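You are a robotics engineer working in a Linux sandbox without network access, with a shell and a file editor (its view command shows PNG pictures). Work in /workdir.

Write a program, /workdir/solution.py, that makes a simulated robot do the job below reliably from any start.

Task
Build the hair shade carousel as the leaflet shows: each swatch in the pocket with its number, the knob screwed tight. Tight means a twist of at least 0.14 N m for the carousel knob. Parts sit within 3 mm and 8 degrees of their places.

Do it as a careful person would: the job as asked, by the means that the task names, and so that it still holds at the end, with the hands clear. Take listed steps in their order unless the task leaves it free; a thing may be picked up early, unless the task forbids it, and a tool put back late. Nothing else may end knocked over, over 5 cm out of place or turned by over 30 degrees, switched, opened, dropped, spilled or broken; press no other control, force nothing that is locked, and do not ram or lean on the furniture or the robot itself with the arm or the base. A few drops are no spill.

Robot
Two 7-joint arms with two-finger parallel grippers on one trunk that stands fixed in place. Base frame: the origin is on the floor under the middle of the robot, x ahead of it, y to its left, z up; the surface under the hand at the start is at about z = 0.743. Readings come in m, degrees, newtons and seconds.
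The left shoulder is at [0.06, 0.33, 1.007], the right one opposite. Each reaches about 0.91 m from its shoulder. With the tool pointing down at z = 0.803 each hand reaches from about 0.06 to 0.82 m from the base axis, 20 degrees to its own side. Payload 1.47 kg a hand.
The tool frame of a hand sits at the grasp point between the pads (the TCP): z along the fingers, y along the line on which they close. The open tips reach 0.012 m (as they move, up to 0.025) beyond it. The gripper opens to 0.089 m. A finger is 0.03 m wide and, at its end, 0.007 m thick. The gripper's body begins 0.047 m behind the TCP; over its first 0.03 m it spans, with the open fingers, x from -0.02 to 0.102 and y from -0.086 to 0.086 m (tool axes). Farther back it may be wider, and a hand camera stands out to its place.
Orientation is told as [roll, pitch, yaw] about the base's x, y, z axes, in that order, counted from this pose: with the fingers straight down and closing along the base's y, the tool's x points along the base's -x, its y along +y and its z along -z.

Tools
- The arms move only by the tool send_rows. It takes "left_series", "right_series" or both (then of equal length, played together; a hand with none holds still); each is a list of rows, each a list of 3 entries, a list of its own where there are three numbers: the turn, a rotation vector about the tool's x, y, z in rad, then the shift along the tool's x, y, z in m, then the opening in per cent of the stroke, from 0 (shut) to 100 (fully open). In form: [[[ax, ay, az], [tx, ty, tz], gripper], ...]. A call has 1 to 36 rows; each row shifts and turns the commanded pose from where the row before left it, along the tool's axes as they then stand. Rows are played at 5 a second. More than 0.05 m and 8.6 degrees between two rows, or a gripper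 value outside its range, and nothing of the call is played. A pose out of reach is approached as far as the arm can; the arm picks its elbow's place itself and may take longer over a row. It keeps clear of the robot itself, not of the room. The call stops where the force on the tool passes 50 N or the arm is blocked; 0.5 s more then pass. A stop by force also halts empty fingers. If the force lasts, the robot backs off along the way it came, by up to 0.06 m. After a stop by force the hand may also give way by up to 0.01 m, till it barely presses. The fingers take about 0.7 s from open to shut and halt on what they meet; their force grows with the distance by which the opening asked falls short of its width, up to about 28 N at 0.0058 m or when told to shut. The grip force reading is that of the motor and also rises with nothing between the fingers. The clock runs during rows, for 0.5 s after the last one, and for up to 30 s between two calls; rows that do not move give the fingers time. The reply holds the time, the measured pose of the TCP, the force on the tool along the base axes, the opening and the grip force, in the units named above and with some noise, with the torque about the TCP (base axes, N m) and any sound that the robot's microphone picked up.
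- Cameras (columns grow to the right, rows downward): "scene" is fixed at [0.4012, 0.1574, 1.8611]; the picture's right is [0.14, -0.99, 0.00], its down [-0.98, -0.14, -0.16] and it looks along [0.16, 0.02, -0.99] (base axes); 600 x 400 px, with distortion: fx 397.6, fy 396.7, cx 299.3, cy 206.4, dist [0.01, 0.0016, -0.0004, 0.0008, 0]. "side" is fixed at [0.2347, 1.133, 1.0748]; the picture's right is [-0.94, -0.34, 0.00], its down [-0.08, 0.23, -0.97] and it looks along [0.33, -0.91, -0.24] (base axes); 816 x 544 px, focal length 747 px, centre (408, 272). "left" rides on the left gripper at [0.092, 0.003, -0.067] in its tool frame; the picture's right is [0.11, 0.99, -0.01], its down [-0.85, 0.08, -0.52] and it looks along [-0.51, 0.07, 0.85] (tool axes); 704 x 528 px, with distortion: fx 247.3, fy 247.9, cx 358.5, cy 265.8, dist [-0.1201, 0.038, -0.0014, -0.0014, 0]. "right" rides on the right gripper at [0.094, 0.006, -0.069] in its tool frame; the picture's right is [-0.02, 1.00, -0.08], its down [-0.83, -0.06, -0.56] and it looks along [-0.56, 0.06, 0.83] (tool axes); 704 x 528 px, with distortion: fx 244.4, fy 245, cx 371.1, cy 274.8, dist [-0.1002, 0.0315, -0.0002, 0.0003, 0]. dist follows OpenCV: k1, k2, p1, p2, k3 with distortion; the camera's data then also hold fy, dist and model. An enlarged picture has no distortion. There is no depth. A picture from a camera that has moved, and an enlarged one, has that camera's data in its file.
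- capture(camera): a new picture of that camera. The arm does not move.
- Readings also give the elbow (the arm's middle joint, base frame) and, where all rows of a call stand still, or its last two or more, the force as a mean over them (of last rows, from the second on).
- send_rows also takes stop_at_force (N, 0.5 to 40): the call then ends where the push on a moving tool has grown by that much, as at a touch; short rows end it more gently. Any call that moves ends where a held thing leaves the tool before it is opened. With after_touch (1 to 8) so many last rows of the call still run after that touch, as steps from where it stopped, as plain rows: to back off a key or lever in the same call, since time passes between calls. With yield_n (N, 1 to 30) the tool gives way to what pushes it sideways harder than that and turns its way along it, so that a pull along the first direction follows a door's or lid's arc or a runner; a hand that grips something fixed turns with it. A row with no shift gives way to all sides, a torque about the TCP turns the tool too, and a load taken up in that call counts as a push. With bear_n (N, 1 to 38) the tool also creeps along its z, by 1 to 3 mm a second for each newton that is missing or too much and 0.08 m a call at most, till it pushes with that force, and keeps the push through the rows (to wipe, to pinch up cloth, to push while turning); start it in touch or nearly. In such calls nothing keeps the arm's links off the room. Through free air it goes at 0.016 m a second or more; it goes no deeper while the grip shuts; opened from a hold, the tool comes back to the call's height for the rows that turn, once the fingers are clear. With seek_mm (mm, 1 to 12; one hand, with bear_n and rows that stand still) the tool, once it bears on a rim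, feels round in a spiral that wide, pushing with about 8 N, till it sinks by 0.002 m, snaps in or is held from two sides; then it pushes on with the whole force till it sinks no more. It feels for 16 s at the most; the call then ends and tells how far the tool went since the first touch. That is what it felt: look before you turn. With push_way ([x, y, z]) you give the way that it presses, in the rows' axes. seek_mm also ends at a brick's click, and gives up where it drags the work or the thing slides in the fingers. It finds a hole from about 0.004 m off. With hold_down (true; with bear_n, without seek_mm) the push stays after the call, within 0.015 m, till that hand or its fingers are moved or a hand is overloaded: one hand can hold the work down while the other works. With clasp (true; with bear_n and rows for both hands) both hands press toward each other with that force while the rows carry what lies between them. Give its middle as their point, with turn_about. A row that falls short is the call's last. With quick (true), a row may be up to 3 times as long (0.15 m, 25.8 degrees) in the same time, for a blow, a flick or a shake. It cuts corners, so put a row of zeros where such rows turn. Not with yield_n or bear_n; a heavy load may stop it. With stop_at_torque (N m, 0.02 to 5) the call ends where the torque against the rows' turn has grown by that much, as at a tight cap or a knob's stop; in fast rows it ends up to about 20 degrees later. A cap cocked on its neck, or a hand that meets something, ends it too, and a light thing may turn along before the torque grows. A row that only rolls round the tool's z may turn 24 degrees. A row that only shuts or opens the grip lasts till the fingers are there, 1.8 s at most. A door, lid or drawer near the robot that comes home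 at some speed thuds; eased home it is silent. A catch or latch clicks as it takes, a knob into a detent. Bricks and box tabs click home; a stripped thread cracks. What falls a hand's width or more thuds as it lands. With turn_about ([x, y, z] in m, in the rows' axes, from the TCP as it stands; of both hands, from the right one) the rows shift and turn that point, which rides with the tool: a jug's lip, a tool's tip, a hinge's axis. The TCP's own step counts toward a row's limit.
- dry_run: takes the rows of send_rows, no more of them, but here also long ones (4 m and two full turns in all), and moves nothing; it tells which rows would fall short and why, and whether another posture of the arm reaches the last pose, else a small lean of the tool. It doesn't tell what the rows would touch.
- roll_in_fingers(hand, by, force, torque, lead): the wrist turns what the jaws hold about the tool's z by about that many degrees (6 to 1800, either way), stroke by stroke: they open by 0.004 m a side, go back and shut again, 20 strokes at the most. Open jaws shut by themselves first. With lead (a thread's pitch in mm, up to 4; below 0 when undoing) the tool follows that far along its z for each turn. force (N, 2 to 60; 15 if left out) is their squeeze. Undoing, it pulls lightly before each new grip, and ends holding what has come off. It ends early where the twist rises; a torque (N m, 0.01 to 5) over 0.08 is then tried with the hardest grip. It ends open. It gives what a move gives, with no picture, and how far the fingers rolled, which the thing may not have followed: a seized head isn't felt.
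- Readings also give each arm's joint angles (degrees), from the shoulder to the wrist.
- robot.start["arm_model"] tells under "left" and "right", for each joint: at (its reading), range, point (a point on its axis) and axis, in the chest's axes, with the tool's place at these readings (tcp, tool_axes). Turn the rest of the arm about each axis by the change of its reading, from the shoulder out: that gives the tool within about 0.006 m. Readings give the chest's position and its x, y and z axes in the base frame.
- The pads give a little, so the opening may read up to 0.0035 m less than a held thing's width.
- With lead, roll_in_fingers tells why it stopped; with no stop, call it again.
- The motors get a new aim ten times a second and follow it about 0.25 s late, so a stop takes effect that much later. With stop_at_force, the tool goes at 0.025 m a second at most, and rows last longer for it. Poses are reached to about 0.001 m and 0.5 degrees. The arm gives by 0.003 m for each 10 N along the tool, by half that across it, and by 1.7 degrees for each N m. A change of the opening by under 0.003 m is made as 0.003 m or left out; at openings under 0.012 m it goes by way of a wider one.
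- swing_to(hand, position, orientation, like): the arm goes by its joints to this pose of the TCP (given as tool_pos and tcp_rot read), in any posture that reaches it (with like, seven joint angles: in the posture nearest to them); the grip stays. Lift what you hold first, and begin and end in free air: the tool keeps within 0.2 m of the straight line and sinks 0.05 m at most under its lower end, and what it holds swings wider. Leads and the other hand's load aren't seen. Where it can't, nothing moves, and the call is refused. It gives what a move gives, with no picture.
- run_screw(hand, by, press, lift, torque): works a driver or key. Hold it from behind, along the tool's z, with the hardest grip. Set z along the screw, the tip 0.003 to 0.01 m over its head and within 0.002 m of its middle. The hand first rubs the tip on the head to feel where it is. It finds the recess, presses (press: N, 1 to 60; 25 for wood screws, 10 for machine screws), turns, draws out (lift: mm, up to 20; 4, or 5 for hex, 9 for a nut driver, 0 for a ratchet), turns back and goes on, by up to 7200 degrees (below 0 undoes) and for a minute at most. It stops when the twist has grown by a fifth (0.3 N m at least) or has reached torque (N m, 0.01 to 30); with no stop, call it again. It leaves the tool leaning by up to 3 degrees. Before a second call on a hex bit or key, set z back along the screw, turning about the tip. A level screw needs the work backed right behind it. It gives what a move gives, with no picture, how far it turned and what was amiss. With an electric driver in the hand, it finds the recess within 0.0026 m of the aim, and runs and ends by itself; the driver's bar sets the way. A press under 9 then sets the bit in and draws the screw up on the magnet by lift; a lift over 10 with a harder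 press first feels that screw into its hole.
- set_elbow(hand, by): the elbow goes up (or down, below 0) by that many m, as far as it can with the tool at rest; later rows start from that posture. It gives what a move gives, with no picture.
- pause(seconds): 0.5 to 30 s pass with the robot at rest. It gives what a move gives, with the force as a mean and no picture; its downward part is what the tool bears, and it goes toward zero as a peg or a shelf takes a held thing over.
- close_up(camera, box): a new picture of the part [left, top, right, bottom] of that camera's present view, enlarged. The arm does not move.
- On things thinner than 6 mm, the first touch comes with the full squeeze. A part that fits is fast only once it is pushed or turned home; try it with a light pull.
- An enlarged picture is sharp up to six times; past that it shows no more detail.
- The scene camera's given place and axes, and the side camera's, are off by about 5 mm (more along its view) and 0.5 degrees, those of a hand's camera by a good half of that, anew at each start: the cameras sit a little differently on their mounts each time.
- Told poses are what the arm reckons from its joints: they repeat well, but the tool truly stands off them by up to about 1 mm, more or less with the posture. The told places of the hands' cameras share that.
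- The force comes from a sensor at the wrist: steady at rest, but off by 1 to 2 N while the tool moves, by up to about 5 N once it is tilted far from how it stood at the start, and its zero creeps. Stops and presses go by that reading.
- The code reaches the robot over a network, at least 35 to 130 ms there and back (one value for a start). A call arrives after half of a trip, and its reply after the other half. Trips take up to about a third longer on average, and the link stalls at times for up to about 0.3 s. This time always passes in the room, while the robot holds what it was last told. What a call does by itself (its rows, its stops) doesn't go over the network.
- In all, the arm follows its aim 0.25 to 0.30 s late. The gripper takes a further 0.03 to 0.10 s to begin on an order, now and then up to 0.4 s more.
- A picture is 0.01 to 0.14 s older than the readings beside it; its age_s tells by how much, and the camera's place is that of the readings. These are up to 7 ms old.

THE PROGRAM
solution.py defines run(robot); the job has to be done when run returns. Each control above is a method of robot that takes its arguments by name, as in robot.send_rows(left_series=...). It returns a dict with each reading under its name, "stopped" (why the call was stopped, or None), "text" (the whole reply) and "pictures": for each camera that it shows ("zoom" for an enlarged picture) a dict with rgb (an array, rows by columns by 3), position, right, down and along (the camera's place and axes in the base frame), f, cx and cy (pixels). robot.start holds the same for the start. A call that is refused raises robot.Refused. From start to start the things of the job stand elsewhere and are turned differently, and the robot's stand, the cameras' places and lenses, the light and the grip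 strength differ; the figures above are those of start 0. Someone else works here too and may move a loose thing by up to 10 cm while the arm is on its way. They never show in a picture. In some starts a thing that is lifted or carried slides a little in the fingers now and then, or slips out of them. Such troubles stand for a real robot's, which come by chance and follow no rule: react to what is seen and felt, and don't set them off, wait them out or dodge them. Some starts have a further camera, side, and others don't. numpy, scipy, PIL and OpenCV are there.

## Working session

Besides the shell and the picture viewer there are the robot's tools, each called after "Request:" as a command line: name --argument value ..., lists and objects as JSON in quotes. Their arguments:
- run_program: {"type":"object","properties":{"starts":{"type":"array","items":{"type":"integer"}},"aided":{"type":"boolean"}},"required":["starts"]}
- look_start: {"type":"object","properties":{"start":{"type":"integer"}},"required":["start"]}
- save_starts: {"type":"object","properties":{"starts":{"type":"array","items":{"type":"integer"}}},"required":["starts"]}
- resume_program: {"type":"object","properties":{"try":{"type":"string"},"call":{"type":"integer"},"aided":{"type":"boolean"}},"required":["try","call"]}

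Start 0 reads:
time: 0.0
left_tool_pos: [0.4264, 0.1794, 1.0207]
left_tcp_rot: [0.0, 0.0, -0.1]
left_force: [0.0, 0.1, 0.1]
left_moment: [-0.01, 0.0, 0.0]
left_width: 0.0888
left_grasp_force: 0.2
left_joint angles: [73.0, -22.9, -43.4, 123.9, -16.2, 73.8, -143.5]
left_elbow: [0.072, 0.4161, 1.2919]
right_tool_pos: [0.4394, -0.1454, 0.9968]
right_tcp_rot: [0.0, 0.0, 0.0]
right_force: [-0.1, 0.0, -0.1]
right_moment: [0.0, -0.01, 0.0]
right_width: 0.0888
right_grasp_force: 0.2
right_joint angles: [66.7, -13.0, -37.6, 122.7, -8.5, 67.9, -146.9]
right_elbow: [0.0791, -0.366, 1.3018]
chest position: [-0.0001, 0.0, 1.007]
chest axes: [[1.0, -0.0002, 0.0], [0.0002, 1.0, 0.0], [0.0, 0.0, 1.0]]
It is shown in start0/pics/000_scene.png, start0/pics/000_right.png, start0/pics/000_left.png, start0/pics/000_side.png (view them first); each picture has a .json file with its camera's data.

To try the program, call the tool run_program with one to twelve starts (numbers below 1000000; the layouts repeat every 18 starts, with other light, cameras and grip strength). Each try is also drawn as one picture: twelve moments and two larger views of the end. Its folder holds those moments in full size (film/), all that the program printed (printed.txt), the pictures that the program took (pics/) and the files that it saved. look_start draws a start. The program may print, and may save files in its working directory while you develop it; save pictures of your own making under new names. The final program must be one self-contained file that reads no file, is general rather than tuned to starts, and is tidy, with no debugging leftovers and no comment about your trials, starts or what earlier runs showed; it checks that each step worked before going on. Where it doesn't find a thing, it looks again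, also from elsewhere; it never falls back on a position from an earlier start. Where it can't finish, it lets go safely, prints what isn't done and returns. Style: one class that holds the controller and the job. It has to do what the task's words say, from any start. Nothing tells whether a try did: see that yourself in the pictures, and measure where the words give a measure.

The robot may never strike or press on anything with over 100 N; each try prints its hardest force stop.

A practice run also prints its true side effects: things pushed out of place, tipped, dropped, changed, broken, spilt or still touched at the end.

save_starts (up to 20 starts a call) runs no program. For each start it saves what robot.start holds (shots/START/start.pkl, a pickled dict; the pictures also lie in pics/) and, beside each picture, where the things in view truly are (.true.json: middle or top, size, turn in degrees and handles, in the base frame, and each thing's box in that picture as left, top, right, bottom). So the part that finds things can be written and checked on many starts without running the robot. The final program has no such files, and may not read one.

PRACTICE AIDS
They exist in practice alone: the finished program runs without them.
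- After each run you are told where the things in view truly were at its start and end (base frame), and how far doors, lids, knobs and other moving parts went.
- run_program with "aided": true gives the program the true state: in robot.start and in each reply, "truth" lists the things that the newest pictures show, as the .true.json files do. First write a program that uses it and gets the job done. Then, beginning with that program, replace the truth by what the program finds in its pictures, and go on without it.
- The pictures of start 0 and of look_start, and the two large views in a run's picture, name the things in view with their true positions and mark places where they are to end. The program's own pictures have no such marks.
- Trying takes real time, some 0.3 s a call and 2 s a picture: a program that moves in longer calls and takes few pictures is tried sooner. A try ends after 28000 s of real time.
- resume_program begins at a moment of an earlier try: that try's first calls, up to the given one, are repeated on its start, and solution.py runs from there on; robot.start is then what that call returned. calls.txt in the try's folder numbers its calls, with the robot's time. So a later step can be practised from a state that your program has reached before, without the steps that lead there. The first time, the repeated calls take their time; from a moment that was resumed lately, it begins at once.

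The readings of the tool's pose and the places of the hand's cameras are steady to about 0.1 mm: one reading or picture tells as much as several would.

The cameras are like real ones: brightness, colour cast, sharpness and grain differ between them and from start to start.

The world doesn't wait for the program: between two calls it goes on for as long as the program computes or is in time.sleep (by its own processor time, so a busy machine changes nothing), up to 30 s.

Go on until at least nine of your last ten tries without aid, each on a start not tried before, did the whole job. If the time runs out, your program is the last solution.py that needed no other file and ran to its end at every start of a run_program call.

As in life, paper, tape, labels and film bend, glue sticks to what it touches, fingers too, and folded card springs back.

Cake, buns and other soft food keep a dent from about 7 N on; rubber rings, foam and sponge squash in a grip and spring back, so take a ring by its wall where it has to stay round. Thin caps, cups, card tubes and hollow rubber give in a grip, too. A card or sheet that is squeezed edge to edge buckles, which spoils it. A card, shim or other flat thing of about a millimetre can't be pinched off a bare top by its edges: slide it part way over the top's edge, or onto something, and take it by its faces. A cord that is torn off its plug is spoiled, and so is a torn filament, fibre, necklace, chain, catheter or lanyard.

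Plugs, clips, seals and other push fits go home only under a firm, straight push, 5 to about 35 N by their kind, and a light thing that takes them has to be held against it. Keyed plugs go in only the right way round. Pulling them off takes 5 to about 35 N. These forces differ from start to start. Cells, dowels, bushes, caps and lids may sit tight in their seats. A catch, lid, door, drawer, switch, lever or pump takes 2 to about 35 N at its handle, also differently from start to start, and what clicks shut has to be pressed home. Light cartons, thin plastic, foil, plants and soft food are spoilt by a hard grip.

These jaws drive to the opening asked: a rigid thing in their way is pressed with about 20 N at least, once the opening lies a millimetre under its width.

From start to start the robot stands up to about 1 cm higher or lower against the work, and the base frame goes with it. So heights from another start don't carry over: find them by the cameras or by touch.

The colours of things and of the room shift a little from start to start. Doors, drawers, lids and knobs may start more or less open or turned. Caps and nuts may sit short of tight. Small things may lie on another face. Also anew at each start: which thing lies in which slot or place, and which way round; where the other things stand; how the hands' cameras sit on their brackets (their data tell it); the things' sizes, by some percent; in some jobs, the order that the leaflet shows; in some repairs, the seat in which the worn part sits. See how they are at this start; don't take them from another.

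```bash
cd /workdir; ls -laR . | head -50; cat start0/pics/*.json; nproc; free -g; python3 -c "import cv2, scipy, numpy; print(cv2.__version__, scipy.__version__, numpy.__version__)"; pip list 2>/dev/null
```

```text
.:
total 16
drwxr-xr-x  4 agent agent 4096 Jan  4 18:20 .
drwxr-xr-x 22 root  root  4096 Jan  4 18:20 ..
drwxr-xr-x  2 agent agent 4096 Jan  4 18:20 pics
drwxr-xr-x  3 agent agent 4096 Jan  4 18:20 start0

./pics:
total 8
drwxr-xr-x 2 agent agent 4096 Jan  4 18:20 .
drwxr-xr-x 4 agent agent 4096 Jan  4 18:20 ..

./start0:
total 12
drwxr-xr-x 3 agent agent 4096 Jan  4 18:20 .
drwxr-xr-x 4 agent agent 4096 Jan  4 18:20 ..
drwxr-xr-x 2 agent agent 4096 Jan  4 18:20 pics

./start0/pics:
total 2048
drwxr-xr-x 2 agent agent   4096 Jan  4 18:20 .
drwxr-xr-x 3 agent agent   4096 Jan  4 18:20 ..
-rw-r--r-- 1 agent agent    274 Jan  1  1970 000_left.json
-rw-r--r-- 1 agent agent 580195 Jan  1  1970 000_left.png
-rw-r--r-- 1 agent agent    275 Jan  1  1970 000_right.json
-rw-r--r-- 1 agent agent 504616 Jan  1  1970 000_right.png
-rw-r--r-- 1 agent agent    272 Jan  1  1970 000_scene.json
-rw-r--r-- 1 agent agent 332796 Jan  1  1970 000_scene.png
-rw-r--r-- 1 agent agent    196 Jan  1  1970 000_side.json
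-rw-r--r-- 1 agent agent 643940 Jan  1  1970 000_side.png
{"position": [0.333, 0.1825, 1.0882], "right": [-0.1045, 0.9944, 0.0139], "down": [0.8513, 0.0823, 0.5183], "along": [0.5142, 0.066, -0.8551], "f": 247.3, "cx": 358.5, "cy": 265.8, "fy": 247.9, "dist": [-0.1201, 0.038, -0.0014, -0.0014, 0], "model": "radial", "age_s": 0.03}{"position": [0.345, -0.1395, 1.065], "right": [0.0189, 0.9963, 0.0846], "down": [0.8285, -0.063, 0.5564], "along": [0.5596, 0.0595, -0.8267], "f": 244.4, "cx": 371.1, "cy": 274.8, "fy": 245.0, "dist": [-0.1002, 0.0315, -0.0002, 0.0003, 0], "model": "radial", "age_s": 0.042}{"position": [0.4012, 0.1574, 1.8611], "right": [0.137, -0.9906, 0.0], "down": [-0.9772, -0.1351, -0.164], "along": [0.1624, 0.0225, -0.9865], "f": 397.6, "cx": 299.3, "cy": 206.4, "fy": 396.7, "dist": [0.01, 0.0016, -0.0004, 0.0008, 0], "model": "radial", "age_s": 0.096}{"position": [0.2347, 1.133, 1.0748], "right": [-0.9396, -0.3422, 0.0], "down": [-0.0821, 0.2255, -0.9708], "along": [0.3322, -0.9122, -0.24], "f": 747.3, "cx": 408.0, "cy": 272.0, "age_s": 0.109}2
               total        used        free      shared  buff/cache   available
Mem:               3           0           3           0           0           3
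Swap:              0           0           0
4.12.0 1.16.1 2.3.5
```

View /workdir/start0/pics/000_scene.png

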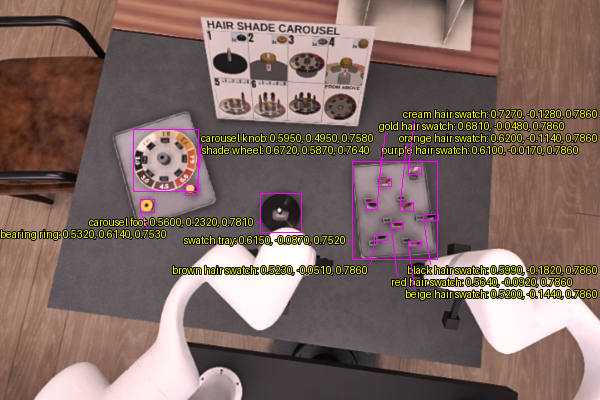

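View /workdir/start0/pics/000_right.png

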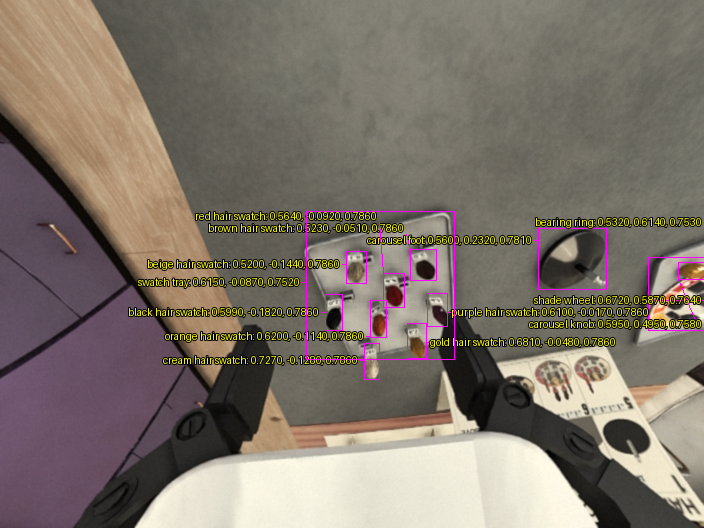

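View /workdir/start0/pics/000_left.png

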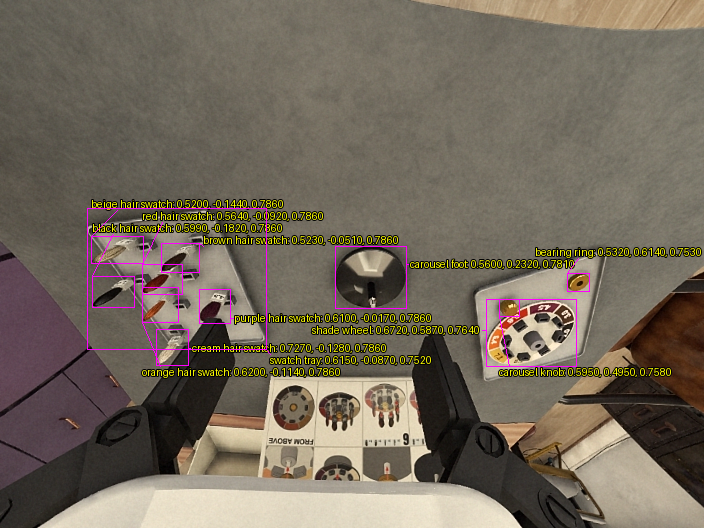

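View /workdir/start0/pics/000_side.png

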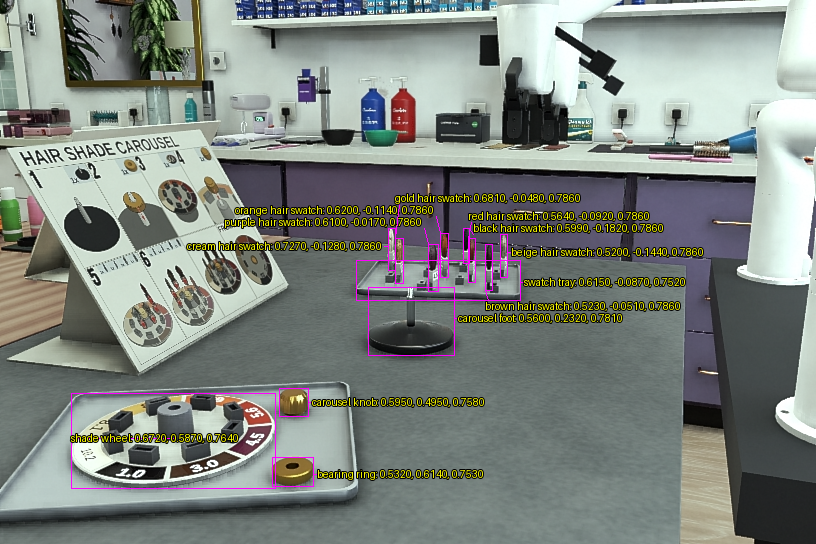

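Request:
save_starts --starts '[0,1,2,3,4,5,6,7,8,9,10,11,12,13,14,15,16,17]'

```text
shots/0: start.pkl, pics/000_scene.true.json, pics/000_right.true.json, pics/000_left.true.json, pics/000_side.true.json
shots/1: start.pkl, pics/000_scene.true.json, pics/000_right.true.json, pics/000_left.true.json, pics/000_side.true.json
shots/2: start.pkl, pics/000_scene.true.json, pics/000_right.true.json, pics/000_left.true.json, pics/000_side.true.json
shots/3: start.pkl, pics/000_scene.true.json, pics/000_right.true.json, pics/000_left.true.json, pics/000_side.true.json
shots/4: start.pkl, pics/000_scene.true.json, pics/000_right.true.json, pics/000_left.true.json, pics/000_side.true.json
shots/5: start.pkl, pics/000_scene.true.json, pics/000_right.true.json, pics/000_left.true.json, pics/000_side.true.json
shots/6: start.pkl, pics/000_scene.true.json, pics/000_right.true.json, pics/000_left.true.json, pics/000_side.true.json
shots/7: start.pkl, pics/000_scene.true.json, pics/000_right.true.json, pics/000_left.true.json, pics/000_side.true.json
shots/8: start.pkl, pics/000_scene.true.json, pics/000_right.true.json, pics/000_left.true.json, pics/000_side.true.json
shots/9: start.pkl, pics/000_scene.true.json, pics/000_right.true.json, pics/000_left.true.json, pics/000_side.true.json
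shots/10: start.pkl, pics/000_scene.true.json, pics/000_right.true.json, pics/000_left.true.json, pics/000_side.true.json
shots/11: start.pkl, pics/000_scene.true.json, pics/000_right.true.json, pics/000_left.true.json, pics/000_side.true.json
shots/12: start.pkl, pics/000_scene.true.json, pics/000_right.true.json, pics/000_left.true.json, pics/000_side.true.json
shots/13: start.pkl, pics/000_scene.true.json, pics/000_right.true.json, pics/000_left.true.json, pics/000_side.true.json
shots/14: start.pkl, pics/000_scene.true.json, pics/000_right.true.json, pics/000_left.true.json, pics/000_side.true.json
shots/15: start.pkl, pics/000_scene.true.json, pics/000_right.true.json, pics/000_left.true.json, pics/000_side.true.json
shots/16: start.pkl, pics/000_scene.true.json, pics/000_right.true.json, pics/000_left.true.json, pics/000_side.true.json
shots/17: start.pkl, pics/000_scene.true.json, pics/000_right.true.json, pics/000_left.true.json, pics/000_side.true.json
```

```bash
cd /workdir; ls shots/0/pics shots/1/pics; cat shots/0/pics/000_scene.true.json; python3 -c "
import pickle
d=pickle.load(open('shots/0/start.pkl','rb'))
for k,v in d.items():
    if k=='pictures':
        for c,p in v.items(): print(c,{a:(b if a!='rgb' else b.shape) for a,b in p.items()})
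    else: print(k,repr(v))
"; python3 -V; python3 -c "import torch" ; python3 -c "import sklearn"; python3 -c "import matplotlib"; which gcc g++; fc-list | head
```

```text
shots/0/pics:
000_left.json
000_left.png
000_left.true.json
000_right.json
000_right.png
000_right.true.json
000_scene.json
000_scene.png
000_scene.true.json
000_side.json
000_side.png
000_side.true.json

shots/1/pics:
000_left.json
000_left.png
000_left.true.json
000_right.json
000_right.png
000_right.true.json
000_scene.json
000_scene.png
000_scene.true.json
000_side.json
000_side.png
000_side.true.json
{"time_s": 0.0, "things": [{"name": "carousel foot", "centre": [0.56, 0.232, 0.781], "size": [0.116, 0.116, 0.076], "yaw": 13.0, "tilt": 0, "foot_top_z": [0.743, 0.819], "box": [260, 193, 301, 232]}, {"name": "bearing ring", "centre": [0.532, 0.614, 0.753], "size": [0.035, 0.034, 0.009], "yaw": -144.0, "tilt": 0, "foot_top_z": [0.748, 0.757], "box": [140, 199, 154, 212]}, {"name": "shade wheel", "centre": [0.672, 0.587, 0.764], "size": [0.187, 0.187, 0.032], "yaw": -171.0, "tilt": 0, "foot_top_z": [0.748, 0.78], "box": [133, 129, 198, 191]}, {"name": "black hair swatch", "centre": [0.599, -0.182, 0.786], "size": [0.025, 0.009, 0.077], "yaw": 102.0, "tilt": 0, "foot_top_z": [0.747, 0.824], "box": [423, 214, 438, 220]}, {"name": "brown hair swatch", "centre": [0.523, -0.051, 0.786], "size": [0.025, 0.009, 0.077], "yaw": -75.0, "tilt": 0, "foot_top_z": [0.747, 0.824], "box": [374, 235, 387, 240]}, {"name": "purple hair swatch", "centre": [0.61, -0.017, 0.786], "size": [0.025, 0.009, 0.077], "yaw": 84.0, "tilt": 0, "foot_top_z": [0.747, 0.824], "box": [366, 202, 377, 209]}, {"name": "red hair swatch", "centre": [0.564, -0.092, 0.786], "size": [0.025, 0.009, 0.077], "yaw": 99.0, "tilt": 0, "foot_top_z":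 [0.747, 0.824], "box": [391, 222, 403, 228]}, {"name": "orange hair swatch", "centre": [0.62, -0.114, 0.786], "size": [0.025, 0.009, 0.077], "yaw": 122.0, "tilt": 0, "foot_top_z": [0.747, 0.824], "box": [400, 202, 413, 211]}, {"name": "gold hair swatch", "centre": [0.681, -0.048, 0.786], "size": [0.025, 0.009, 0.077], "yaw": 99.0, "tilt": 0, "foot_top_z": [0.747, 0.824], "box": [379, 178, 391, 186]}, {"name": "beige hair swatch", "centre": [0.52, -0.144, 0.786], "size": [0.025, 0.009, 0.077], "yaw": 95.0, "tilt": 0, "foot_top_z": [0.747, 0.824], "box": [408, 241, 421, 246]}, {"name": "cream hair swatch", "centre": [0.727, -0.128, 0.786], "size": [0.025, 0.009, 0.077], "yaw": 104.0, "tilt": 0, "foot_top_z": [0.747, 0.824], "box": [408, 166, 421, 174]}, {"name": "carousel knob", "centre": [0.595, 0.495, 0.758], "size": [0.03, 0.03, 0.021], "yaw": 15.0, "tilt": 0, "foot_top_z": [0.748, 0.769], "box": [185, 184, 197, 195]}, {"name": "swatch tray", "centre": [0.615, -0.087, 0.752], "size": [0.215, 0.271, 0.017], "yaw": -78.0, "tilt": 0, "foot_top_z": [0.743, 0.761], "box": [352, 161, 437, 259]}]}stopped None
text 'time: 0.0\nleft_tool_pos: [0.4264, 0.1794, 1.0207]\nleft_tcp_rot: [0.0, 0.0, -0.1]\nleft_force: [0.0, 0.1, 0.1]\nleft_moment: [-0.01, 0.0, 0.0]\nleft_width: 0.0888\nleft_grasp_force: 0.2\nleft_joint angles: [73.0, -22.9, -43.4, 123.9, -16.2, 73.8, -143.5]\nleft_elbow: [0.072, 0.4161, 1.2919]\nright_tool_pos: [0.4394, -0.1454, 0.9968]\nright_tcp_rot: [0.0, 0.0, 0.0]\nright_force: [-0.1, 0.0, -0.1]\nright_moment: [0.0, -0.01, 0.0]\nright_width: 0.0888\nright_grasp_force: 0.2\nright_joint angles: [66.7, -13.0, -37.6, 122.7, -8.5, 67.9, -146.9]\nright_elbow: [0.0791, -0.366, 1.3018]\nchest position: [-0.0001, 0.0, 1.007]\nchest axes: [[1.0, -0.0002, 0.0], [0.0002, 1.0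, 0.0], [0.0, 0.0, 1.0]]'
time 0.0
left_tool_pos [0.4264, 0.1794, 1.0207]
left_tcp_rot [0.0, 0.0, -0.1]
left_force [0.0, 0.1, 0.1]
left_moment [-0.01, 0.0, 0.0]
left_width 0.0888
left_grasp_force 0.2
left_joint angles [73.0, -22.9, -43.4, 123.9, -16.2, 73.8, -143.5]
left_elbow [0.072, 0.4161, 1.2919]
right_tool_pos [0.4394, -0.1454, 0.9968]
right_tcp_rot [0.0, 0.0, 0.0]
right_force [-0.1, 0.0, -0.1]
right_moment [0.0, -0.01, 0.0]
right_width 0.0888
right_grasp_force 0.2
right_joint angles [66.7, -13.0, -37.6, 122.7, -8.5, 67.9, -146.9]
right_elbow [0.0791, -0.366, 1.3018]
chest position [-0.0001, 0.0, 1.007]
chest axes [[1.0, -0.0002, 0.0], [0.0002, 1.0, 0.0], [0.0, 0.0, 1.0]]
scene {'position': array([0.4012, 0.1574, 1.8611]), 'right': array([ 0.137 , -0.9906,  0.    ]), 'down': array([-0.9772, -0.1351, -0.164 ]), 'along': array([ 0.1624,  0.0225, -0.9865]), 'f': 397.6, 'cx': 299.3, 'cy': 206.4, 'fy': 396.7, 'dist': array([ 0.01  ,  0.0016, -0.0004,  0.0008,  0.    ]), 'model': 'radial', 'age_s': 0.096, 'rgb': (400, 600, 3)}
right {'position': array([ 0.345 , -0.1395,  1.065 ]), 'right': array([0.0189, 0.9963, 0.0846]), 'down': array([ 0.8285, -0.063 ,  0.5564]), 'along': array([ 0.5596,  0.0595, -0.8267]), 'f': 244.4, 'cx': 371.1, 'cy': 274.8, 'fy': 245.0, 'dist': array([-0.1002,  0.0315, -0.0002,  0.0003,  0.    ]), 'model': 'radial', 'age_s': 0.042, 'rgb': (528, 704, 3)}
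left {'position': array([0.333 , 0.1825, 1.0882]), 'right': array([-0.1045,  0.9944,  0.0139]), 'down': array([0.8513, 0.0823, 0.5183]), 'along': array([ 0.5142,  0.066 , -0.8551]), 'f': 247.3, 'cx': 358.5, 'cy': 265.8, 'fy': 247.9, 'dist': array([-0.1201,  0.038 , -0.0014, -0.0014,  0.    ]), 'model': 'radial', 'age_s': 0.03, 'rgb': (528, 704, 3)}
side {'position': array([0.2347, 1.133 , 1.0748]), 'right': array([-0.9396, -0.3422,  0.    ]), 'down': array([-0.0821,  0.2255, -0.9708]), 'along': array([ 0.3322, -0.9122, -0.24  ]), 'f': 747.3, 'cx': 408.0, 'cy': 272.0, 'age_s': 0.109, 'rgb': (544, 816, 3)}
arm_model {'left': {'at': [72.99, -22.86, -43.37, 123.9, -16.17, 73.76, -143.45], 'range': [[-175.0, 175.0], [-116.0, 118.0], [-175.0, 175.0], [-3.0, 181.0], [-175.0, 175.0], [-95.0, 178.0], [-175.0, 175.0]], 'point': [[0.06, 0.33, 0.0], [0.06, 0.33, 0.0], [0.0267, 0.4389, 0.27], [0.0715, 0.4158, 0.2848], [0.3651, 0.2247, 0.2606], [0.3651, 0.2247, 0.2606], [0.4262, 0.1794, 0.1636]], 'axis': [[0.0, 0.0, -1.0], [0.9563, 0.2925, 0.0], [0.1136, -0.3716, -0.9214], [0.5101, 0.8177, -0.2668], [-0.771, 0.5722, 0.2795], [0.5961, 0.8029, 0.0007], [-0.0006, -0.0004, 1.0]], 'slides': [False, False, False, False, False, False, False], 'tcp': [0.4262, 0.1795, 0.0138], 'tool_axes': [[-1.0, 0.0008, -0.0006], [0.0008, 1.0, 0.0004], [0.0006, 0.0004, -1.0]]}, 'right': {'at': [66.73, -13.02, -37.6, 122.74, -8.54, 67.87, -146.92], 'range': [[-175.0, 175.0], [-116.0, 118.0], [-175.0, 175.0], [-3.0, 181.0], [-175.0, 175.0], [-95.0, 178.0], [-175.0, 175.0]], 'point': [[0.06, -0.33, 0.0], [0.06, -0.33, 0.0], [0.0339, -0.3907, 0.2855], [0.0794, -0.3661, 0.2948], [0.3756, -0.1868, 0.2368], [0.3756, -0.1868, 0.2368], [0.4393, -0.1453, 0.1398]], 'axis': [[0.0, 0.0, 1.0], [-0.9187, 0.395, 0.0], [-0.089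, -0.207, 0.9743], [-0.493, 0.8591, 0.1375], [0.7761, 0.5057, -0.3768], [-0.5459, 0.8379, 0.0], [0.0, 0.0, -1.0]], 'slides': [False, False, False, False, False, False, False], 'tcp': [0.4393, -0.1453, -0.01], 'tool_axes': [[-1.0, -0.0001, 0.0], [-0.0001, 1.0, 0.0], [0.0, 0.0, -1.0]]}}
Python 3.13.15Traceback (most recent call last):
  File "<string>", line 1, in <module>
    import torch
ModuleNotFoundError: No module named 'torch'
Traceback (most recent call last):
  File "<string>", line 1, in <module>
    import sklearn
ModuleNotFoundError: No module named 'sklearn'
Traceback (most recent call last):
  File "<string>", line 1, in <module>
    import matplotlib
ModuleNotFoundError: No module named 'matplotlib'
which: no gcc in (/usr/local/sbin:/usr/local/bin:/usr/sbin:/usr/bin:/sbin:/bin)
which: no g++ in (/usr/local/sbin:/usr/local/bin:/usr/sbin:/usr/bin:/sbin:/bin)
bash: fc-list: command not found
```

```bash
cd /workdir; mkdir -p dev v; cat > dev/mont.py <<'E'
import pickle,cv2,numpy as np,json
ims=[]
for s in range(18):
    d=pickle.load(open(f'shots/{s}/start.pkl','rb'))
    im=d['pictures']['scene']['rgb'][:,:,::-1].copy()
    cv2.putText(im,str(s),(5,25),0,0.9,(0,255,255),2)
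    ims.append(im)
    T={}
    for c in d['pictures']:
        for t in json.load(open(f'shots/{s}/pics/000_{c}.true.json'))['things']: T[t['name']]=t
    print('==',s,list(d['pictures']),d['left_tool_pos'],d['right_tool_pos'],d['pictures']['scene']['position'])
    for n,t in T.items():
        if 'hair' not in n: print('  ',n,t['centre'],t['size'],t['yaw'],t['tilt'],t['foot_top_z'])
    print('   sw',[(n.split()[0],t['centre'][:2],t['yaw']) for n,t in T.items() if 'hair' in n],T['red hair swatch']['size'],T['red hair swatch']['foot_top_z'])
for k in range(3):
    cv2.imwrite(f'v/m{k}.png',np.vstack([np.hstack(ims[k*6+i*2:k*6+i*2+2]) for i in range(3)]))
E
python3 dev/mont.py
```

```text
== 0 ['scene', 'right', 'left', 'side'] [0.4264, 0.1794, 1.0207] [0.4394, -0.1454, 0.9968] [0.4012 0.1574 1.8611]
   carousel foot [0.56, 0.232, 0.781] [0.116, 0.116, 0.076] 13.0 0 [0.743, 0.819]
   bearing ring [0.532, 0.614, 0.753] [0.035, 0.034, 0.009] -144.0 0 [0.748, 0.757]
   shade wheel [0.672, 0.587, 0.764] [0.187, 0.187, 0.032] -171.0 0 [0.748, 0.78]
   carousel knob [0.595, 0.495, 0.758] [0.03, 0.03, 0.021] 15.0 0 [0.748, 0.769]
   swatch tray [0.615, -0.087, 0.752] [0.215, 0.271, 0.017] -78.0 0 [0.743, 0.761]
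   sw [('black', [0.599, -0.182], 102.0), ('brown', [0.523, -0.051], -75.0), ('purple', [0.61, -0.017], 84.0), ('red', [0.564, -0.092], 99.0), ('orange', [0.62, -0.114], 122.0), ('gold', [0.681, -0.048], 99.0), ('beige', [0.52, -0.144], 95.0), ('cream', [0.727, -0.128], 104.0)] [0.025, 0.009, 0.077] [0.747, 0.824]
== 1 ['scene', 'right', 'left', 'side'] [0.4344, 0.1595, 1.024] [0.4127, -0.2087, 1.0364] [0.0598 0.1831 2.0901]
   carousel foot [0.552, 0.086, 0.783] [0.116, 0.116, 0.076] 8.0 0 [0.746, 0.821]
   bearing ring [0.502, 0.517, 0.755] [0.035, 0.034, 0.009] 147.0 0 [0.75, 0.76]
   shade wheel [0.656, 0.484, 0.766] [0.187, 0.187, 0.032] -8.0 0 [0.75, 0.782]
   carousel knob [0.559, 0.407, 0.761] [0.03, 0.03, 0.021] -166.0 0 [0.75, 0.771]
   swatch tray [0.644, -0.182, 0.754] [0.215, 0.271, 0.017] -76.0 0 [0.746, 0.763]
   sw [('black', [0.595, -0.143], -72.0), ('brown', [0.749, -0.202], -65.0), ('purple', [0.515, -0.142], -88.0), ('red', [0.665, -0.205], -89.0), ('orange', [0.615, -0.27], 105.0), ('gold', [0.543, -0.226], -78.0), ('beige', [0.717, -0.112], -81.0), ('cream', [0.667, -0.116], 91.0)] [0.025, 0.009, 0.077] [0.75, 0.826]
== 2 ['scene', 'right', 'left', 'side'] [0.4285, 0.1751, 0.9999] [0.4969, -0.2093, 0.9926] [0.7307 0.1371 1.8269]
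   carousel foot [0.682, 0.179, 0.774] [0.122, 0.122, 0.08] 61.0 0 [0.734, 0.814]
   bearing ring [0.664, 0.617, 0.744] [0.037, 0.036, 0.01] -105.0 0 [0.739, 0.749]
   shade wheel [0.74, 0.508, 0.756] [0.197, 0.197, 0.033] 29.0 0 [0.739, 0.773]
   carousel knob [0.605, 0.544, 0.75] [0.032, 0.032, 0.022] 75.0 0 [0.739, 0.761]
   swatch tray [0.71, -0.138, 0.744] [0.226, 0.286, 0.018] -83.0 0 [0.734, 0.753]
   sw [('black', [0.752, -0.14], 100.0), ('brown', [0.824, -0.196], -75.0), ('purple', [0.595, -0.163], 104.0), ('red', [0.66, -0.113], -74.0), ('orange', [0.69, -0.194], 100.0), ('gold', [0.584, -0.076], -70.0), ('beige', [0.72, -0.068], 98.0), ('cream', [0.787, -0.102], -71.0)] [0.026, 0.01, 0.081] [0.739, 0.82]
== 3 ['scene', 'right', 'left', 'side'] [0.4397, 0.1444, 1.0512] [0.4204, -0.1944, 1.0837] [0.3486 0.2235 1.8049]
   carousel foot [0.628, 0.09, 0.775] [0.128, 0.128, 0.084] 27.0 0 [0.733, 0.817]
   bearing ring [0.551, 0.506, 0.743] [0.039, 0.037, 0.01] -124.0 0 [0.738, 0.749]
   shade wheel [0.645, 0.406, 0.756] [0.207, 0.207, 0.035] -53.0 0 [0.738, 0.773]
   carousel knob [0.515, 0.396, 0.75] [0.033, 0.033, 0.023] -172.0 0 [0.738, 0.761]
   swatch tray [0.643, -0.178, 0.743] [0.238, 0.3, 0.019] -90.0 0 [0.733, 0.753]
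   sw [('black', [0.663, -0.185], 91.0), ('brown', [0.655, -0.1], -84.0), ('purple', [0.606, -0.255], 90.0), ('red', [0.591, -0.165], -76.0), ('orange', [0.524, -0.219], -102.0), ('gold', [0.727, -0.16], 98.0), ('beige', [0.529, -0.079], 82.0), ('cream', [0.741, -0.256], -90.0)] [0.027, 0.01, 0.085] [0.738, 0.823]
== 4 ['scene', 'right', 'left', 'side'] [0.4573, 0.0725, 1.0332] [0.408, -0.2186, 1.0642] [ 0.404  -0.1442  1.792 ]
   carousel foot [0.645, 0.071, 0.785] [0.125, 0.125, 0.082] 107.0 0 [0.744, 0.826]
   bearing ring [0.55, 0.389, 0.753] [0.038, 0.037, 0.01] -87.0 0 [0.748, 0.758]
   shade wheel [0.683, 0.427, 0.765] [0.202, 0.202, 0.034] 163.0 0 [0.748, 0.783]
   carousel knob [0.603, 0.3, 0.759] [0.032, 0.032, 0.022] 92.0 0 [0.748, 0.771]
   swatch tray [0.678, -0.193, 0.753] [0.233, 0.293, 0.019] -113.0 0 [0.744, 0.763]
   sw [('black', [0.591, -0.242], 82.0), ('brown', [0.643, -0.177], 48.0), ('purple', [0.592, -0.169], 52.0), ('red', [0.627, -0.101], 48.0), ('orange', [0.787, -0.21], -114.0), ('gold', [0.673, -0.217], -118.0), ('beige', [0.736, -0.301], 67.0), ('cream', [0.715, -0.123], 80.0)] [0.027, 0.01, 0.083] [0.749, 0.832]
== 5 ['scene', 'right', 'left', 'side'] [0.3807, 0.091, 1.0797] [0.4364, -0.3363, 0.9885] [ 0.4709 -0.1471  1.8205]
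   carousel foot [0.667, 0.086, 0.784] [0.125, 0.125, 0.081] 55.0 0 [0.743, 0.824]
   bearing ring [0.641, 0.41, 0.752] [0.038, 0.036, 0.01] 17.0 0 [0.747, 0.757]
   shade wheel [0.792, 0.418, 0.764] [0.201, 0.201, 0.034] -147.0 0 [0.747, 0.781]
   carousel knob [0.677, 0.329, 0.758] [0.032, 0.032, 0.022] -43.0 0 [0.747, 0.769]
   swatch tray [0.693, -0.216, 0.752] [0.231, 0.291, 0.019] -92.0 0 [0.743, 0.761]
   sw [('black', [0.603, -0.248], -97.0), ('brown', [0.577, -0.156], 107.0), ('purple', [0.722, -0.243], 88.0), ('red', [0.776, -0.317], -87.0), ('orange', [0.773, -0.204], -97.0), ('gold', [0.655, -0.29], -93.0), ('beige', [0.706, -0.159], -82.0), ('cream', [0.674, -0.18], -81.0)] [0.027, 0.01, 0.082] [0.747, 0.83]
== 6 ['scene', 'right', 'left', 'side'] [0.4501, 0.1093, 1.0039] [0.4859, -0.269, 1.0249] [0.4486 0.2351 1.8102]
   carousel foot [0.604, 0.125, 0.776] [0.126, 0.126, 0.082] -123.0 0 [0.735, 0.818]
   bearing ring [0.462, 0.505, 0.745] [0.039, 0.037, 0.01] -3.0 0 [0.74, 0.75]
   shade wheel [0.611, 0.445, 0.757] [0.204, 0.204, 0.035] 110.0 0 [0.74, 0.774]
   carousel knob [0.472, 0.415, 0.751] [0.033, 0.033, 0.022] 104.0 0 [0.74, 0.762]
   swatch tray [0.63, -0.123, 0.745] [0.234, 0.295, 0.019] -89.0 0 [0.735, 0.754]
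   carousel tray [0.576, 0.435, 0.741] [0.245, 0.297, 0.012] -100.0 0 [0.735, 0.747]
   sw [('black', [0.514, -0.164], 98.0), ('brown', [0.712, -0.07], -100.0), ('purple', [0.579, -0.106], 104.0), ('red', [0.614, -0.186], 83.0), ('orange', [0.663, -0.17], 97.0), ('gold', [0.646, -0.071], 107.0), ('beige', [0.734, -0.168], -88.0), ('cream', [0.527, -0.049], 91.0)] [0.027, 0.01, 0.083] [0.74, 0.823]
== 7 ['scene', 'right', 'left', 'side'] [0.4278, 0.1773, 1.0026] [0.4367, -0.1542, 1.0517] [0.3738 0.1373 1.8046]
   carousel foot [0.667, 0.147, 0.782] [0.131, 0.131, 0.086] -52.0 0 [0.739, 0.825]
   bearing ring [0.52, 0.503, 0.749] [0.04, 0.038, 0.011] -152.0 0 [0.743, 0.754]
   shade wheel [0.672, 0.48, 0.761] [0.211, 0.211, 0.036] 142.0 0 [0.743, 0.779]
   carousel knob [0.569, 0.38, 0.755] [0.034, 0.034, 0.023] 72.0 0 [0.743, 0.767]
   swatch tray [0.69, -0.116, 0.749] [0.243, 0.306, 0.02] -93.0 0 [0.739, 0.759]
   sw [('black', [0.658, -0.061], -99.0), ('brown', [0.574, -0.166], -77.0), ('purple', [0.78, -0.121], 101.0), ('red', [0.567, -0.023], 100.0), ('orange', [0.793, -0.177], 75.0), ('gold', [0.74, -0.053], -86.0), ('beige', [0.662, -0.17], -79.0), ('cream', [0.731, -0.168], 98.0)] [0.028, 0.011, 0.087] [0.744, 0.83]
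== 8 ['scene', 'right', 'left', 'side'] [0.4189, 0.3138, 1.033] [0.4527, -0.0939, 1.0015] [0.1042 0.1118 2.153 ]
   carousel foot [0.661, 0.29, 0.785] [0.12, 0.12, 0.078] 96.0 0 [0.746, 0.824]
   bearing ring [0.533, 0.625, 0.755] [0.037, 0.035, 0.01] 61.0 0 [0.75, 0.76]
   shade wheel [0.671, 0.689, 0.767] [0.193, 0.193, 0.033] -119.0 0 [0.75, 0.783]
   carousel knob [0.585, 0.536, 0.761] [0.031, 0.031, 0.021] -66.0 0 [0.75, 0.772]
   swatch tray [0.625, -0.01, 0.755] [0.222, 0.28, 0.018] -116.0 0 [0.746, 0.764]
   sw [('black', [0.591, 0.029], 55.0), ('brown', [0.556, 0.094], 62.0), ('purple', [0.552, -0.046], -115.0), ('red', [0.68, 0.019], -105.0), ('orange', [0.71, -0.008], -131.0), ('gold', [0.686, -0.136], 75.0), ('beige', [0.501, 0.008], 47.0), ('cream', [0.629, -0.037], -109.0)] [0.026, 0.01, 0.079] [0.75, 0.829]
== 9 ['scene', 'right', 'left', 'side'] [0.4246, 0.1844, 1.0526] [0.4242, -0.2645, 1.035] [0.7221 0.2969 1.8763]
   carousel foot [0.7, 0.193, 0.778] [0.132, 0.132, 0.086] -160.0 0 [0.735, 0.821]
   bearing ring [0.567, 0.515, 0.745] [0.04, 0.039, 0.011] 125.0 0 [0.739, 0.75]
   shade wheel [0.717, 0.488, 0.758] [0.213, 0.213, 0.036] 131.0 0 [0.74, 0.776]
   carousel knob [0.611, 0.405, 0.751] [0.034, 0.034, 0.023] -68.0 0 [0.739, 0.763]
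   swatch tray [0.66, -0.205, 0.744] [0.245, 0.309, 0.02] -98.0 0 [0.735, 0.754]
   sw [('black', [0.688, -0.236], 82.0), ('brown', [0.627, -0.173], 82.0), ('purple', [0.749, -0.18], -99.0), ('red', [0.749, -0.298], 82.0), ('orange', [0.527, -0.211], 76.0), ('gold', [0.571, -0.085], -100.0), ('beige', [0.676, -0.134], 68.0), ('cream', [0.605, -0.303], 68.0)] [0.028, 0.011, 0.087] [0.739, 0.827]
== 10 ['scene', 'right', 'left', 'side'] [0.3689, 0.1316, 1.0747] [0.407, -0.2204, 1.0442] [0.437  0.5279 1.8071]
   carousel foot [0.61, 0.131, 0.782] [0.115, 0.115, 0.075] 33.0 0 [0.745, 0.819]
   bearing ring [0.626, 0.594, 0.754] [0.035, 0.033, 0.009] 68.0 0 [0.749, 0.758]
   shade wheel [0.732, 0.532, 0.765] [0.185, 0.185, 0.031] 39.0 0 [0.749, 0.78]
   carousel knob [0.551, 0.496, 0.759] [0.03, 0.03, 0.02] 29.0 0 [0.749, 0.769]
   swatch tray [0.621, -0.131, 0.753] [0.213, 0.268, 0.017] -97.0 0 [0.745, 0.762]
   sw [('black', [0.59, -0.076], -113.0), ('brown', [0.693, -0.142], -90.0), ('purple', [0.513, -0.052], 90.0), ('red', [0.583, -0.173], -110.0), ('orange', [0.539, -0.137], 76.0), ('gold', [0.621, -0.169], 86.0), ('beige', [0.666, -0.092], 85.0), ('cream', [0.71, -0.219], -88.0)] [0.024, 0.009, 0.076] [0.749, 0.825]
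== 11 ['scene', 'right', 'left', 'side'] [0.5909, 0.2328, 0.9941] [0.3995, -0.2334, 1.0637] [0.4488 0.2154 1.8134]
   carousel foot [0.664, 0.099, 0.777] [0.121, 0.121, 0.079] -38.0 0 [0.738, 0.817]
   bearing ring [0.594, 0.479, 0.747] [0.037, 0.035, 0.01] 24.0 0 [0.742, 0.752]
   shade wheel [0.714, 0.415, 0.759] [0.195, 0.195, 0.033] 137.0 0 [0.742, 0.776]
   carousel knob [0.542, 0.387, 0.753] [0.031, 0.031, 0.021] -42.0 0 [0.742, 0.764]
   carousel tray [0.665, 0.415, 0.744] [0.225, 0.309, 0.013] -103.0 0 [0.738, 0.75]
   swatch tray [0.642, -0.17, 0.747] [0.225, 0.283, 0.018] -93.0 0 [0.738, 0.756]
   shade carousel leaflet [0.953, 0.094, 0.87] [0.42, 0.193, 0.265] -96.0 0 [0.738, 1.003]
   sw [('black', [0.722, -0.159], -91.0), ('brown', [0.678, -0.122], 77.0), ('purple', [0.605, -0.164], -89.0), ('red', [0.556, -0.189], 88.0), ('orange', [0.727, -0.275], -100.0), ('gold', [0.588, -0.217], 68.0), ('beige', [0.668, -0.219], 87.0), ('cream', [0.529, -0.091], -106.0)] [0.026, 0.01, 0.08] [0.742, 0.822]
== 12 ['scene', 'right', 'left', 'side'] [0.4122, 0.2111, 1.0552] [0.4436, -0.1319, 1.0383] [0.0801 0.3986 2.1461]
   carousel foot [0.661, 0.324, 0.788] [0.131, 0.131, 0.086] 44.0 0 [0.746, 0.831]
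   bearing ring [0.554, 0.683, 0.756] [0.04, 0.038, 0.011] -3.0 0 [0.75, 0.761]
   shade wheel [0.69, 0.614, 0.768] [0.211, 0.211, 0.036] -43.0 0 [0.75, 0.786]
   carousel knob [0.539, 0.618, 0.762] [0.034, 0.034, 0.023] -82.0 0 [0.75, 0.773]
   swatch tray [0.638, -0.094, 0.755] [0.243, 0.306, 0.02] -105.0 0 [0.746, 0.765]
   sw [('black', [0.653, -0.112], 62.0), ('brown', [0.666, -0.021], -115.0), ('purple', [0.618, -0.08], 61.0), ('red', [0.542, -0.095], 72.0), ('orange', [0.565, -0.171], 63.0), ('gold', [0.7, -0.194], -113.0), ('beige', [0.741, -0.094], -105.0), ('cream', [0.548, 0.033], -110.0)] [0.028, 0.011, 0.087] [0.75, 0.837]
== 13 ['scene', 'right', 'left', 'side'] [0.4445, 0.2962, 1.032] [0.477, -0.1351, 0.9898] [0.3118 0.4802 1.7684]
   carousel foot [0.595, 0.255, 0.775] [0.132, 0.132, 0.086] 130.0 0 [0.732, 0.818]
   bearing ring [0.451, 0.591, 0.742] [0.04, 0.038, 0.011] 88.0 0 [0.737, 0.747]
   shade wheel [0.612, 0.555, 0.755] [0.212, 0.212, 0.036] 156.0 0 [0.737, 0.773]
   carousel knob [0.483, 0.459, 0.748] [0.034, 0.034, 0.023] 174.0 0 [0.737, 0.76]
   swatch tray [0.652, -0.049, 0.742] [0.244, 0.308, 0.02] -80.0 0 [0.732, 0.752]
   carousel tray [0.575, 0.547, 0.738] [0.228, 0.301, 0.011] -79.0 0 [0.732, 0.744]
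   sw [('black', [0.781, -0.1], -95.0), ('brown', [0.684, 0.051], -75.0), ('purple', [0.547, 0.014], 92.0), ('red', [0.622, -0.018], 97.0), ('orange', [0.721, -0.01], -82.0), ('gold', [0.674, -0.049], -90.0), ('beige', [0.552, -0.093], 100.0), ('cream', [0.627, -0.159], 90.0)] [0.028, 0.011, 0.087] [0.737, 0.824]
== 14 ['scene', 'right', 'left', 'side'] [0.3718, 0.1219, 1.0824] [0.4521, -0.284, 1.0072] [0.3126 0.2368 1.7905]
   carousel foot [0.715, 0.116, 0.787] [0.127, 0.127, 0.083] 93.0 0 [0.746, 0.829]
   bearing ring [0.564, 0.402, 0.755] [0.039, 0.037, 0.01] 67.0 0 [0.75, 0.76]
   shade wheel [0.723, 0.375, 0.767] [0.205, 0.205, 0.035] -20.0 0 [0.75, 0.785]
   carousel knob [0.61, 0.29, 0.761] [0.033, 0.033, 0.023] 172.0 0 [0.75, 0.773]
   swatch tray [0.742, -0.246, 0.755] [0.236, 0.297, 0.019] -94.0 0 [0.746, 0.765]
   sw [('black', [0.645, -0.163], -94.0), ('brown', [0.832, -0.353], -110.0), ('purple', [0.76, -0.175], -105.0), ('red', [0.62, -0.252], 84.0), ('orange', [0.687, -0.327], 72.0), ('gold', [0.82, -0.216], 74.0), ('beige', [0.706, -0.244], 68.0), ('cream', [0.752, -0.278], -102.0)] [0.027, 0.01, 0.084] [0.75, 0.834]
== 15 ['scene', 'right', 'left', 'side'] [0.455, 0.0844, 1.0177] [0.4529, -0.3455, 1.0579] [ 0.4472 -0.0113  1.8132]
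   carousel foot [0.654, 0.055, 0.784] [0.121, 0.121, 0.079] 1.0 0 [0.745, 0.824]
   bearing ring [0.582, 0.398, 0.754] [0.037, 0.035, 0.01] -11.0 0 [0.749, 0.759]
   shade wheel [0.703, 0.318, 0.766] [0.195, 0.195, 0.033] -18.0 0 [0.749, 0.782]
   carousel knob [0.535, 0.31, 0.76] [0.031, 0.031, 0.021] -144.0 0 [0.749, 0.771]
   swatch tray [0.624, -0.28, 0.754] [0.225, 0.283, 0.018] -107.0 0 [0.745, 0.763]
   carousel tray [0.662, 0.34, 0.751] [0.234, 0.309, 0.012] -98.0 0 [0.745, 0.757]
   sw [('black', [0.512, -0.296], -104.0), ('brown', [0.543, -0.169], 56.0), ('purple', [0.584, -0.246], 59.0), ('red', [0.556, -0.336], -125.0), ('orange', [0.691, -0.354], -108.0), ('gold', [0.7, -0.295], 63.0), ('beige', [0.628, -0.334], -120.0), ('cream', [0.668, -0.191], 67.0)] [0.026, 0.01, 0.08] [0.749, 0.829]
== 16 ['scene', 'right', 'left', 'side'] [0.4262, 0.1802, 1.0774] [0.3586, -0.1571, 1.1006] [0.6774 0.2986 1.8966]
   carousel foot [0.726, 0.227, 0.788] [0.123, 0.123, 0.08] -100.0 0 [0.748, 0.828]
   bearing ring [0.623, 0.656, 0.757] [0.038, 0.036, 0.01] 64.0 0 [0.752, 0.762]
   shade wheel [0.764, 0.577, 0.769] [0.198, 0.198, 0.034] -29.0 0 [0.752, 0.786]
   carousel knob [0.602, 0.552, 0.763] [0.032, 0.032, 0.022] -67.0 0 [0.752, 0.774]
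   sw [('black', [0.75, -0.099], -79.0), ('brown', [0.688, -0.036], -91.0), ('purple', [0.634, -0.216], -107.0), ('red', [0.64, -0.093], -92.0), ('orange', [0.715, -0.123], 77.0), ('gold', [0.556, -0.045], 78.0), ('beige', [0.573, -0.14], 88.0), ('cream', [0.753, -0.203], 84.0)] [0.026, 0.01, 0.081] [0.752, 0.833]
== 17 ['scene', 'right', 'left', 'side'] [0.4146, 0.2057, 1.0205] [0.4268, -0.1779, 1.0333] [0.2193 0.4881 2.1652]
   carousel foot [0.63, 0.191, 0.789] [0.131, 0.131, 0.086] -138.0 0 [0.746, 0.832]
   bearing ring [0.48, 0.559, 0.756] [0.04, 0.038, 0.011] 12.0 0 [0.75, 0.761]
   shade wheel [0.643, 0.561, 0.768] [0.212, 0.212, 0.036] -48.0 0 [0.75, 0.786]
   carousel knob [0.507, 0.457, 0.762] [0.034, 0.034, 0.023] 93.0 0 [0.75, 0.774]
   swatch tray [0.656, -0.155, 0.756] [0.244, 0.307, 0.02] -98.0 0 [0.746, 0.765]
   sw [('black', [0.62, -0.234], -87.0), ('brown', [0.563, -0.149], 86.0), ('purple', [0.554, -0.035], 77.0), ('red', [0.677, -0.08], 99.0), ('orange', [0.684, -0.186], -98.0), ('gold', [0.758, -0.252], 90.0), ('beige', [0.759, -0.143], 82.0), ('cream', [0.623, -0.123], 82.0)] [0.028, 0.011, 0.087] [0.751, 0.838]
```

View /workdir/v/m0.png

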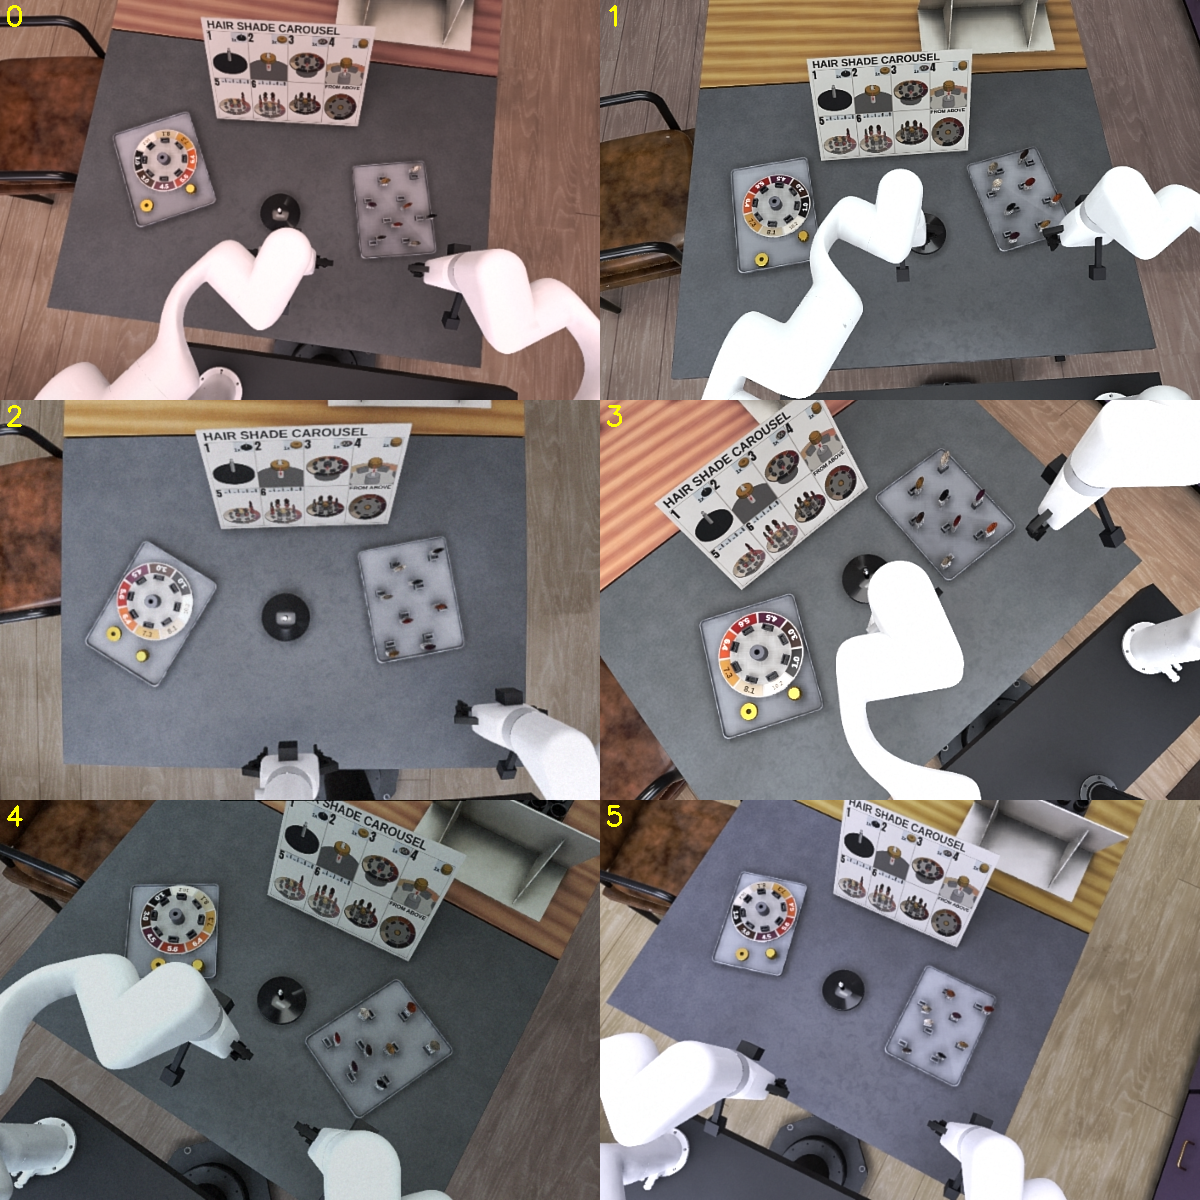

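```bash
cd /workdir; cat > solution.py <<'E'
import numpy as np, pickle
def run(robot):
    print({k:v for k,v in robot.start.items() if k not in('pictures','arm_model','text')})
    print([a for a in dir(robot)])
    for cam,box in [('scene',[195,10,385,135]),('scene',[200,25,295,88]),('scene',[285,25,380,88]),('scene',[205,70,295,130]),('scene',[280,70,370,130]),
       ('side',[0,120,300,380]),('side',[60,370,330,500]),('side',[350,270,480,360]),('side',[370,215,530,310]),('side',[260,380,330,425]),('side',[260,450,330,495])]:
        r=robot.close_up(camera=cam,box=box)
        print(r['text'],{k:(v if k!='rgb' else v.shape) for k,v in r['pictures']['zoom'].items()})
    r=robot.send_rows(left_series=[[[0,0,0],[0,0,0.01],100]])
    print(r['text'],list(r),list(r['pictures']))
    r=robot.dry_run(left_series=[[[0,0,0],[-0.5,0,0.1],100],[[0,0,3.0],[0,0,0.0],100]])
    print(r)
E
```

```text
(no output)
```

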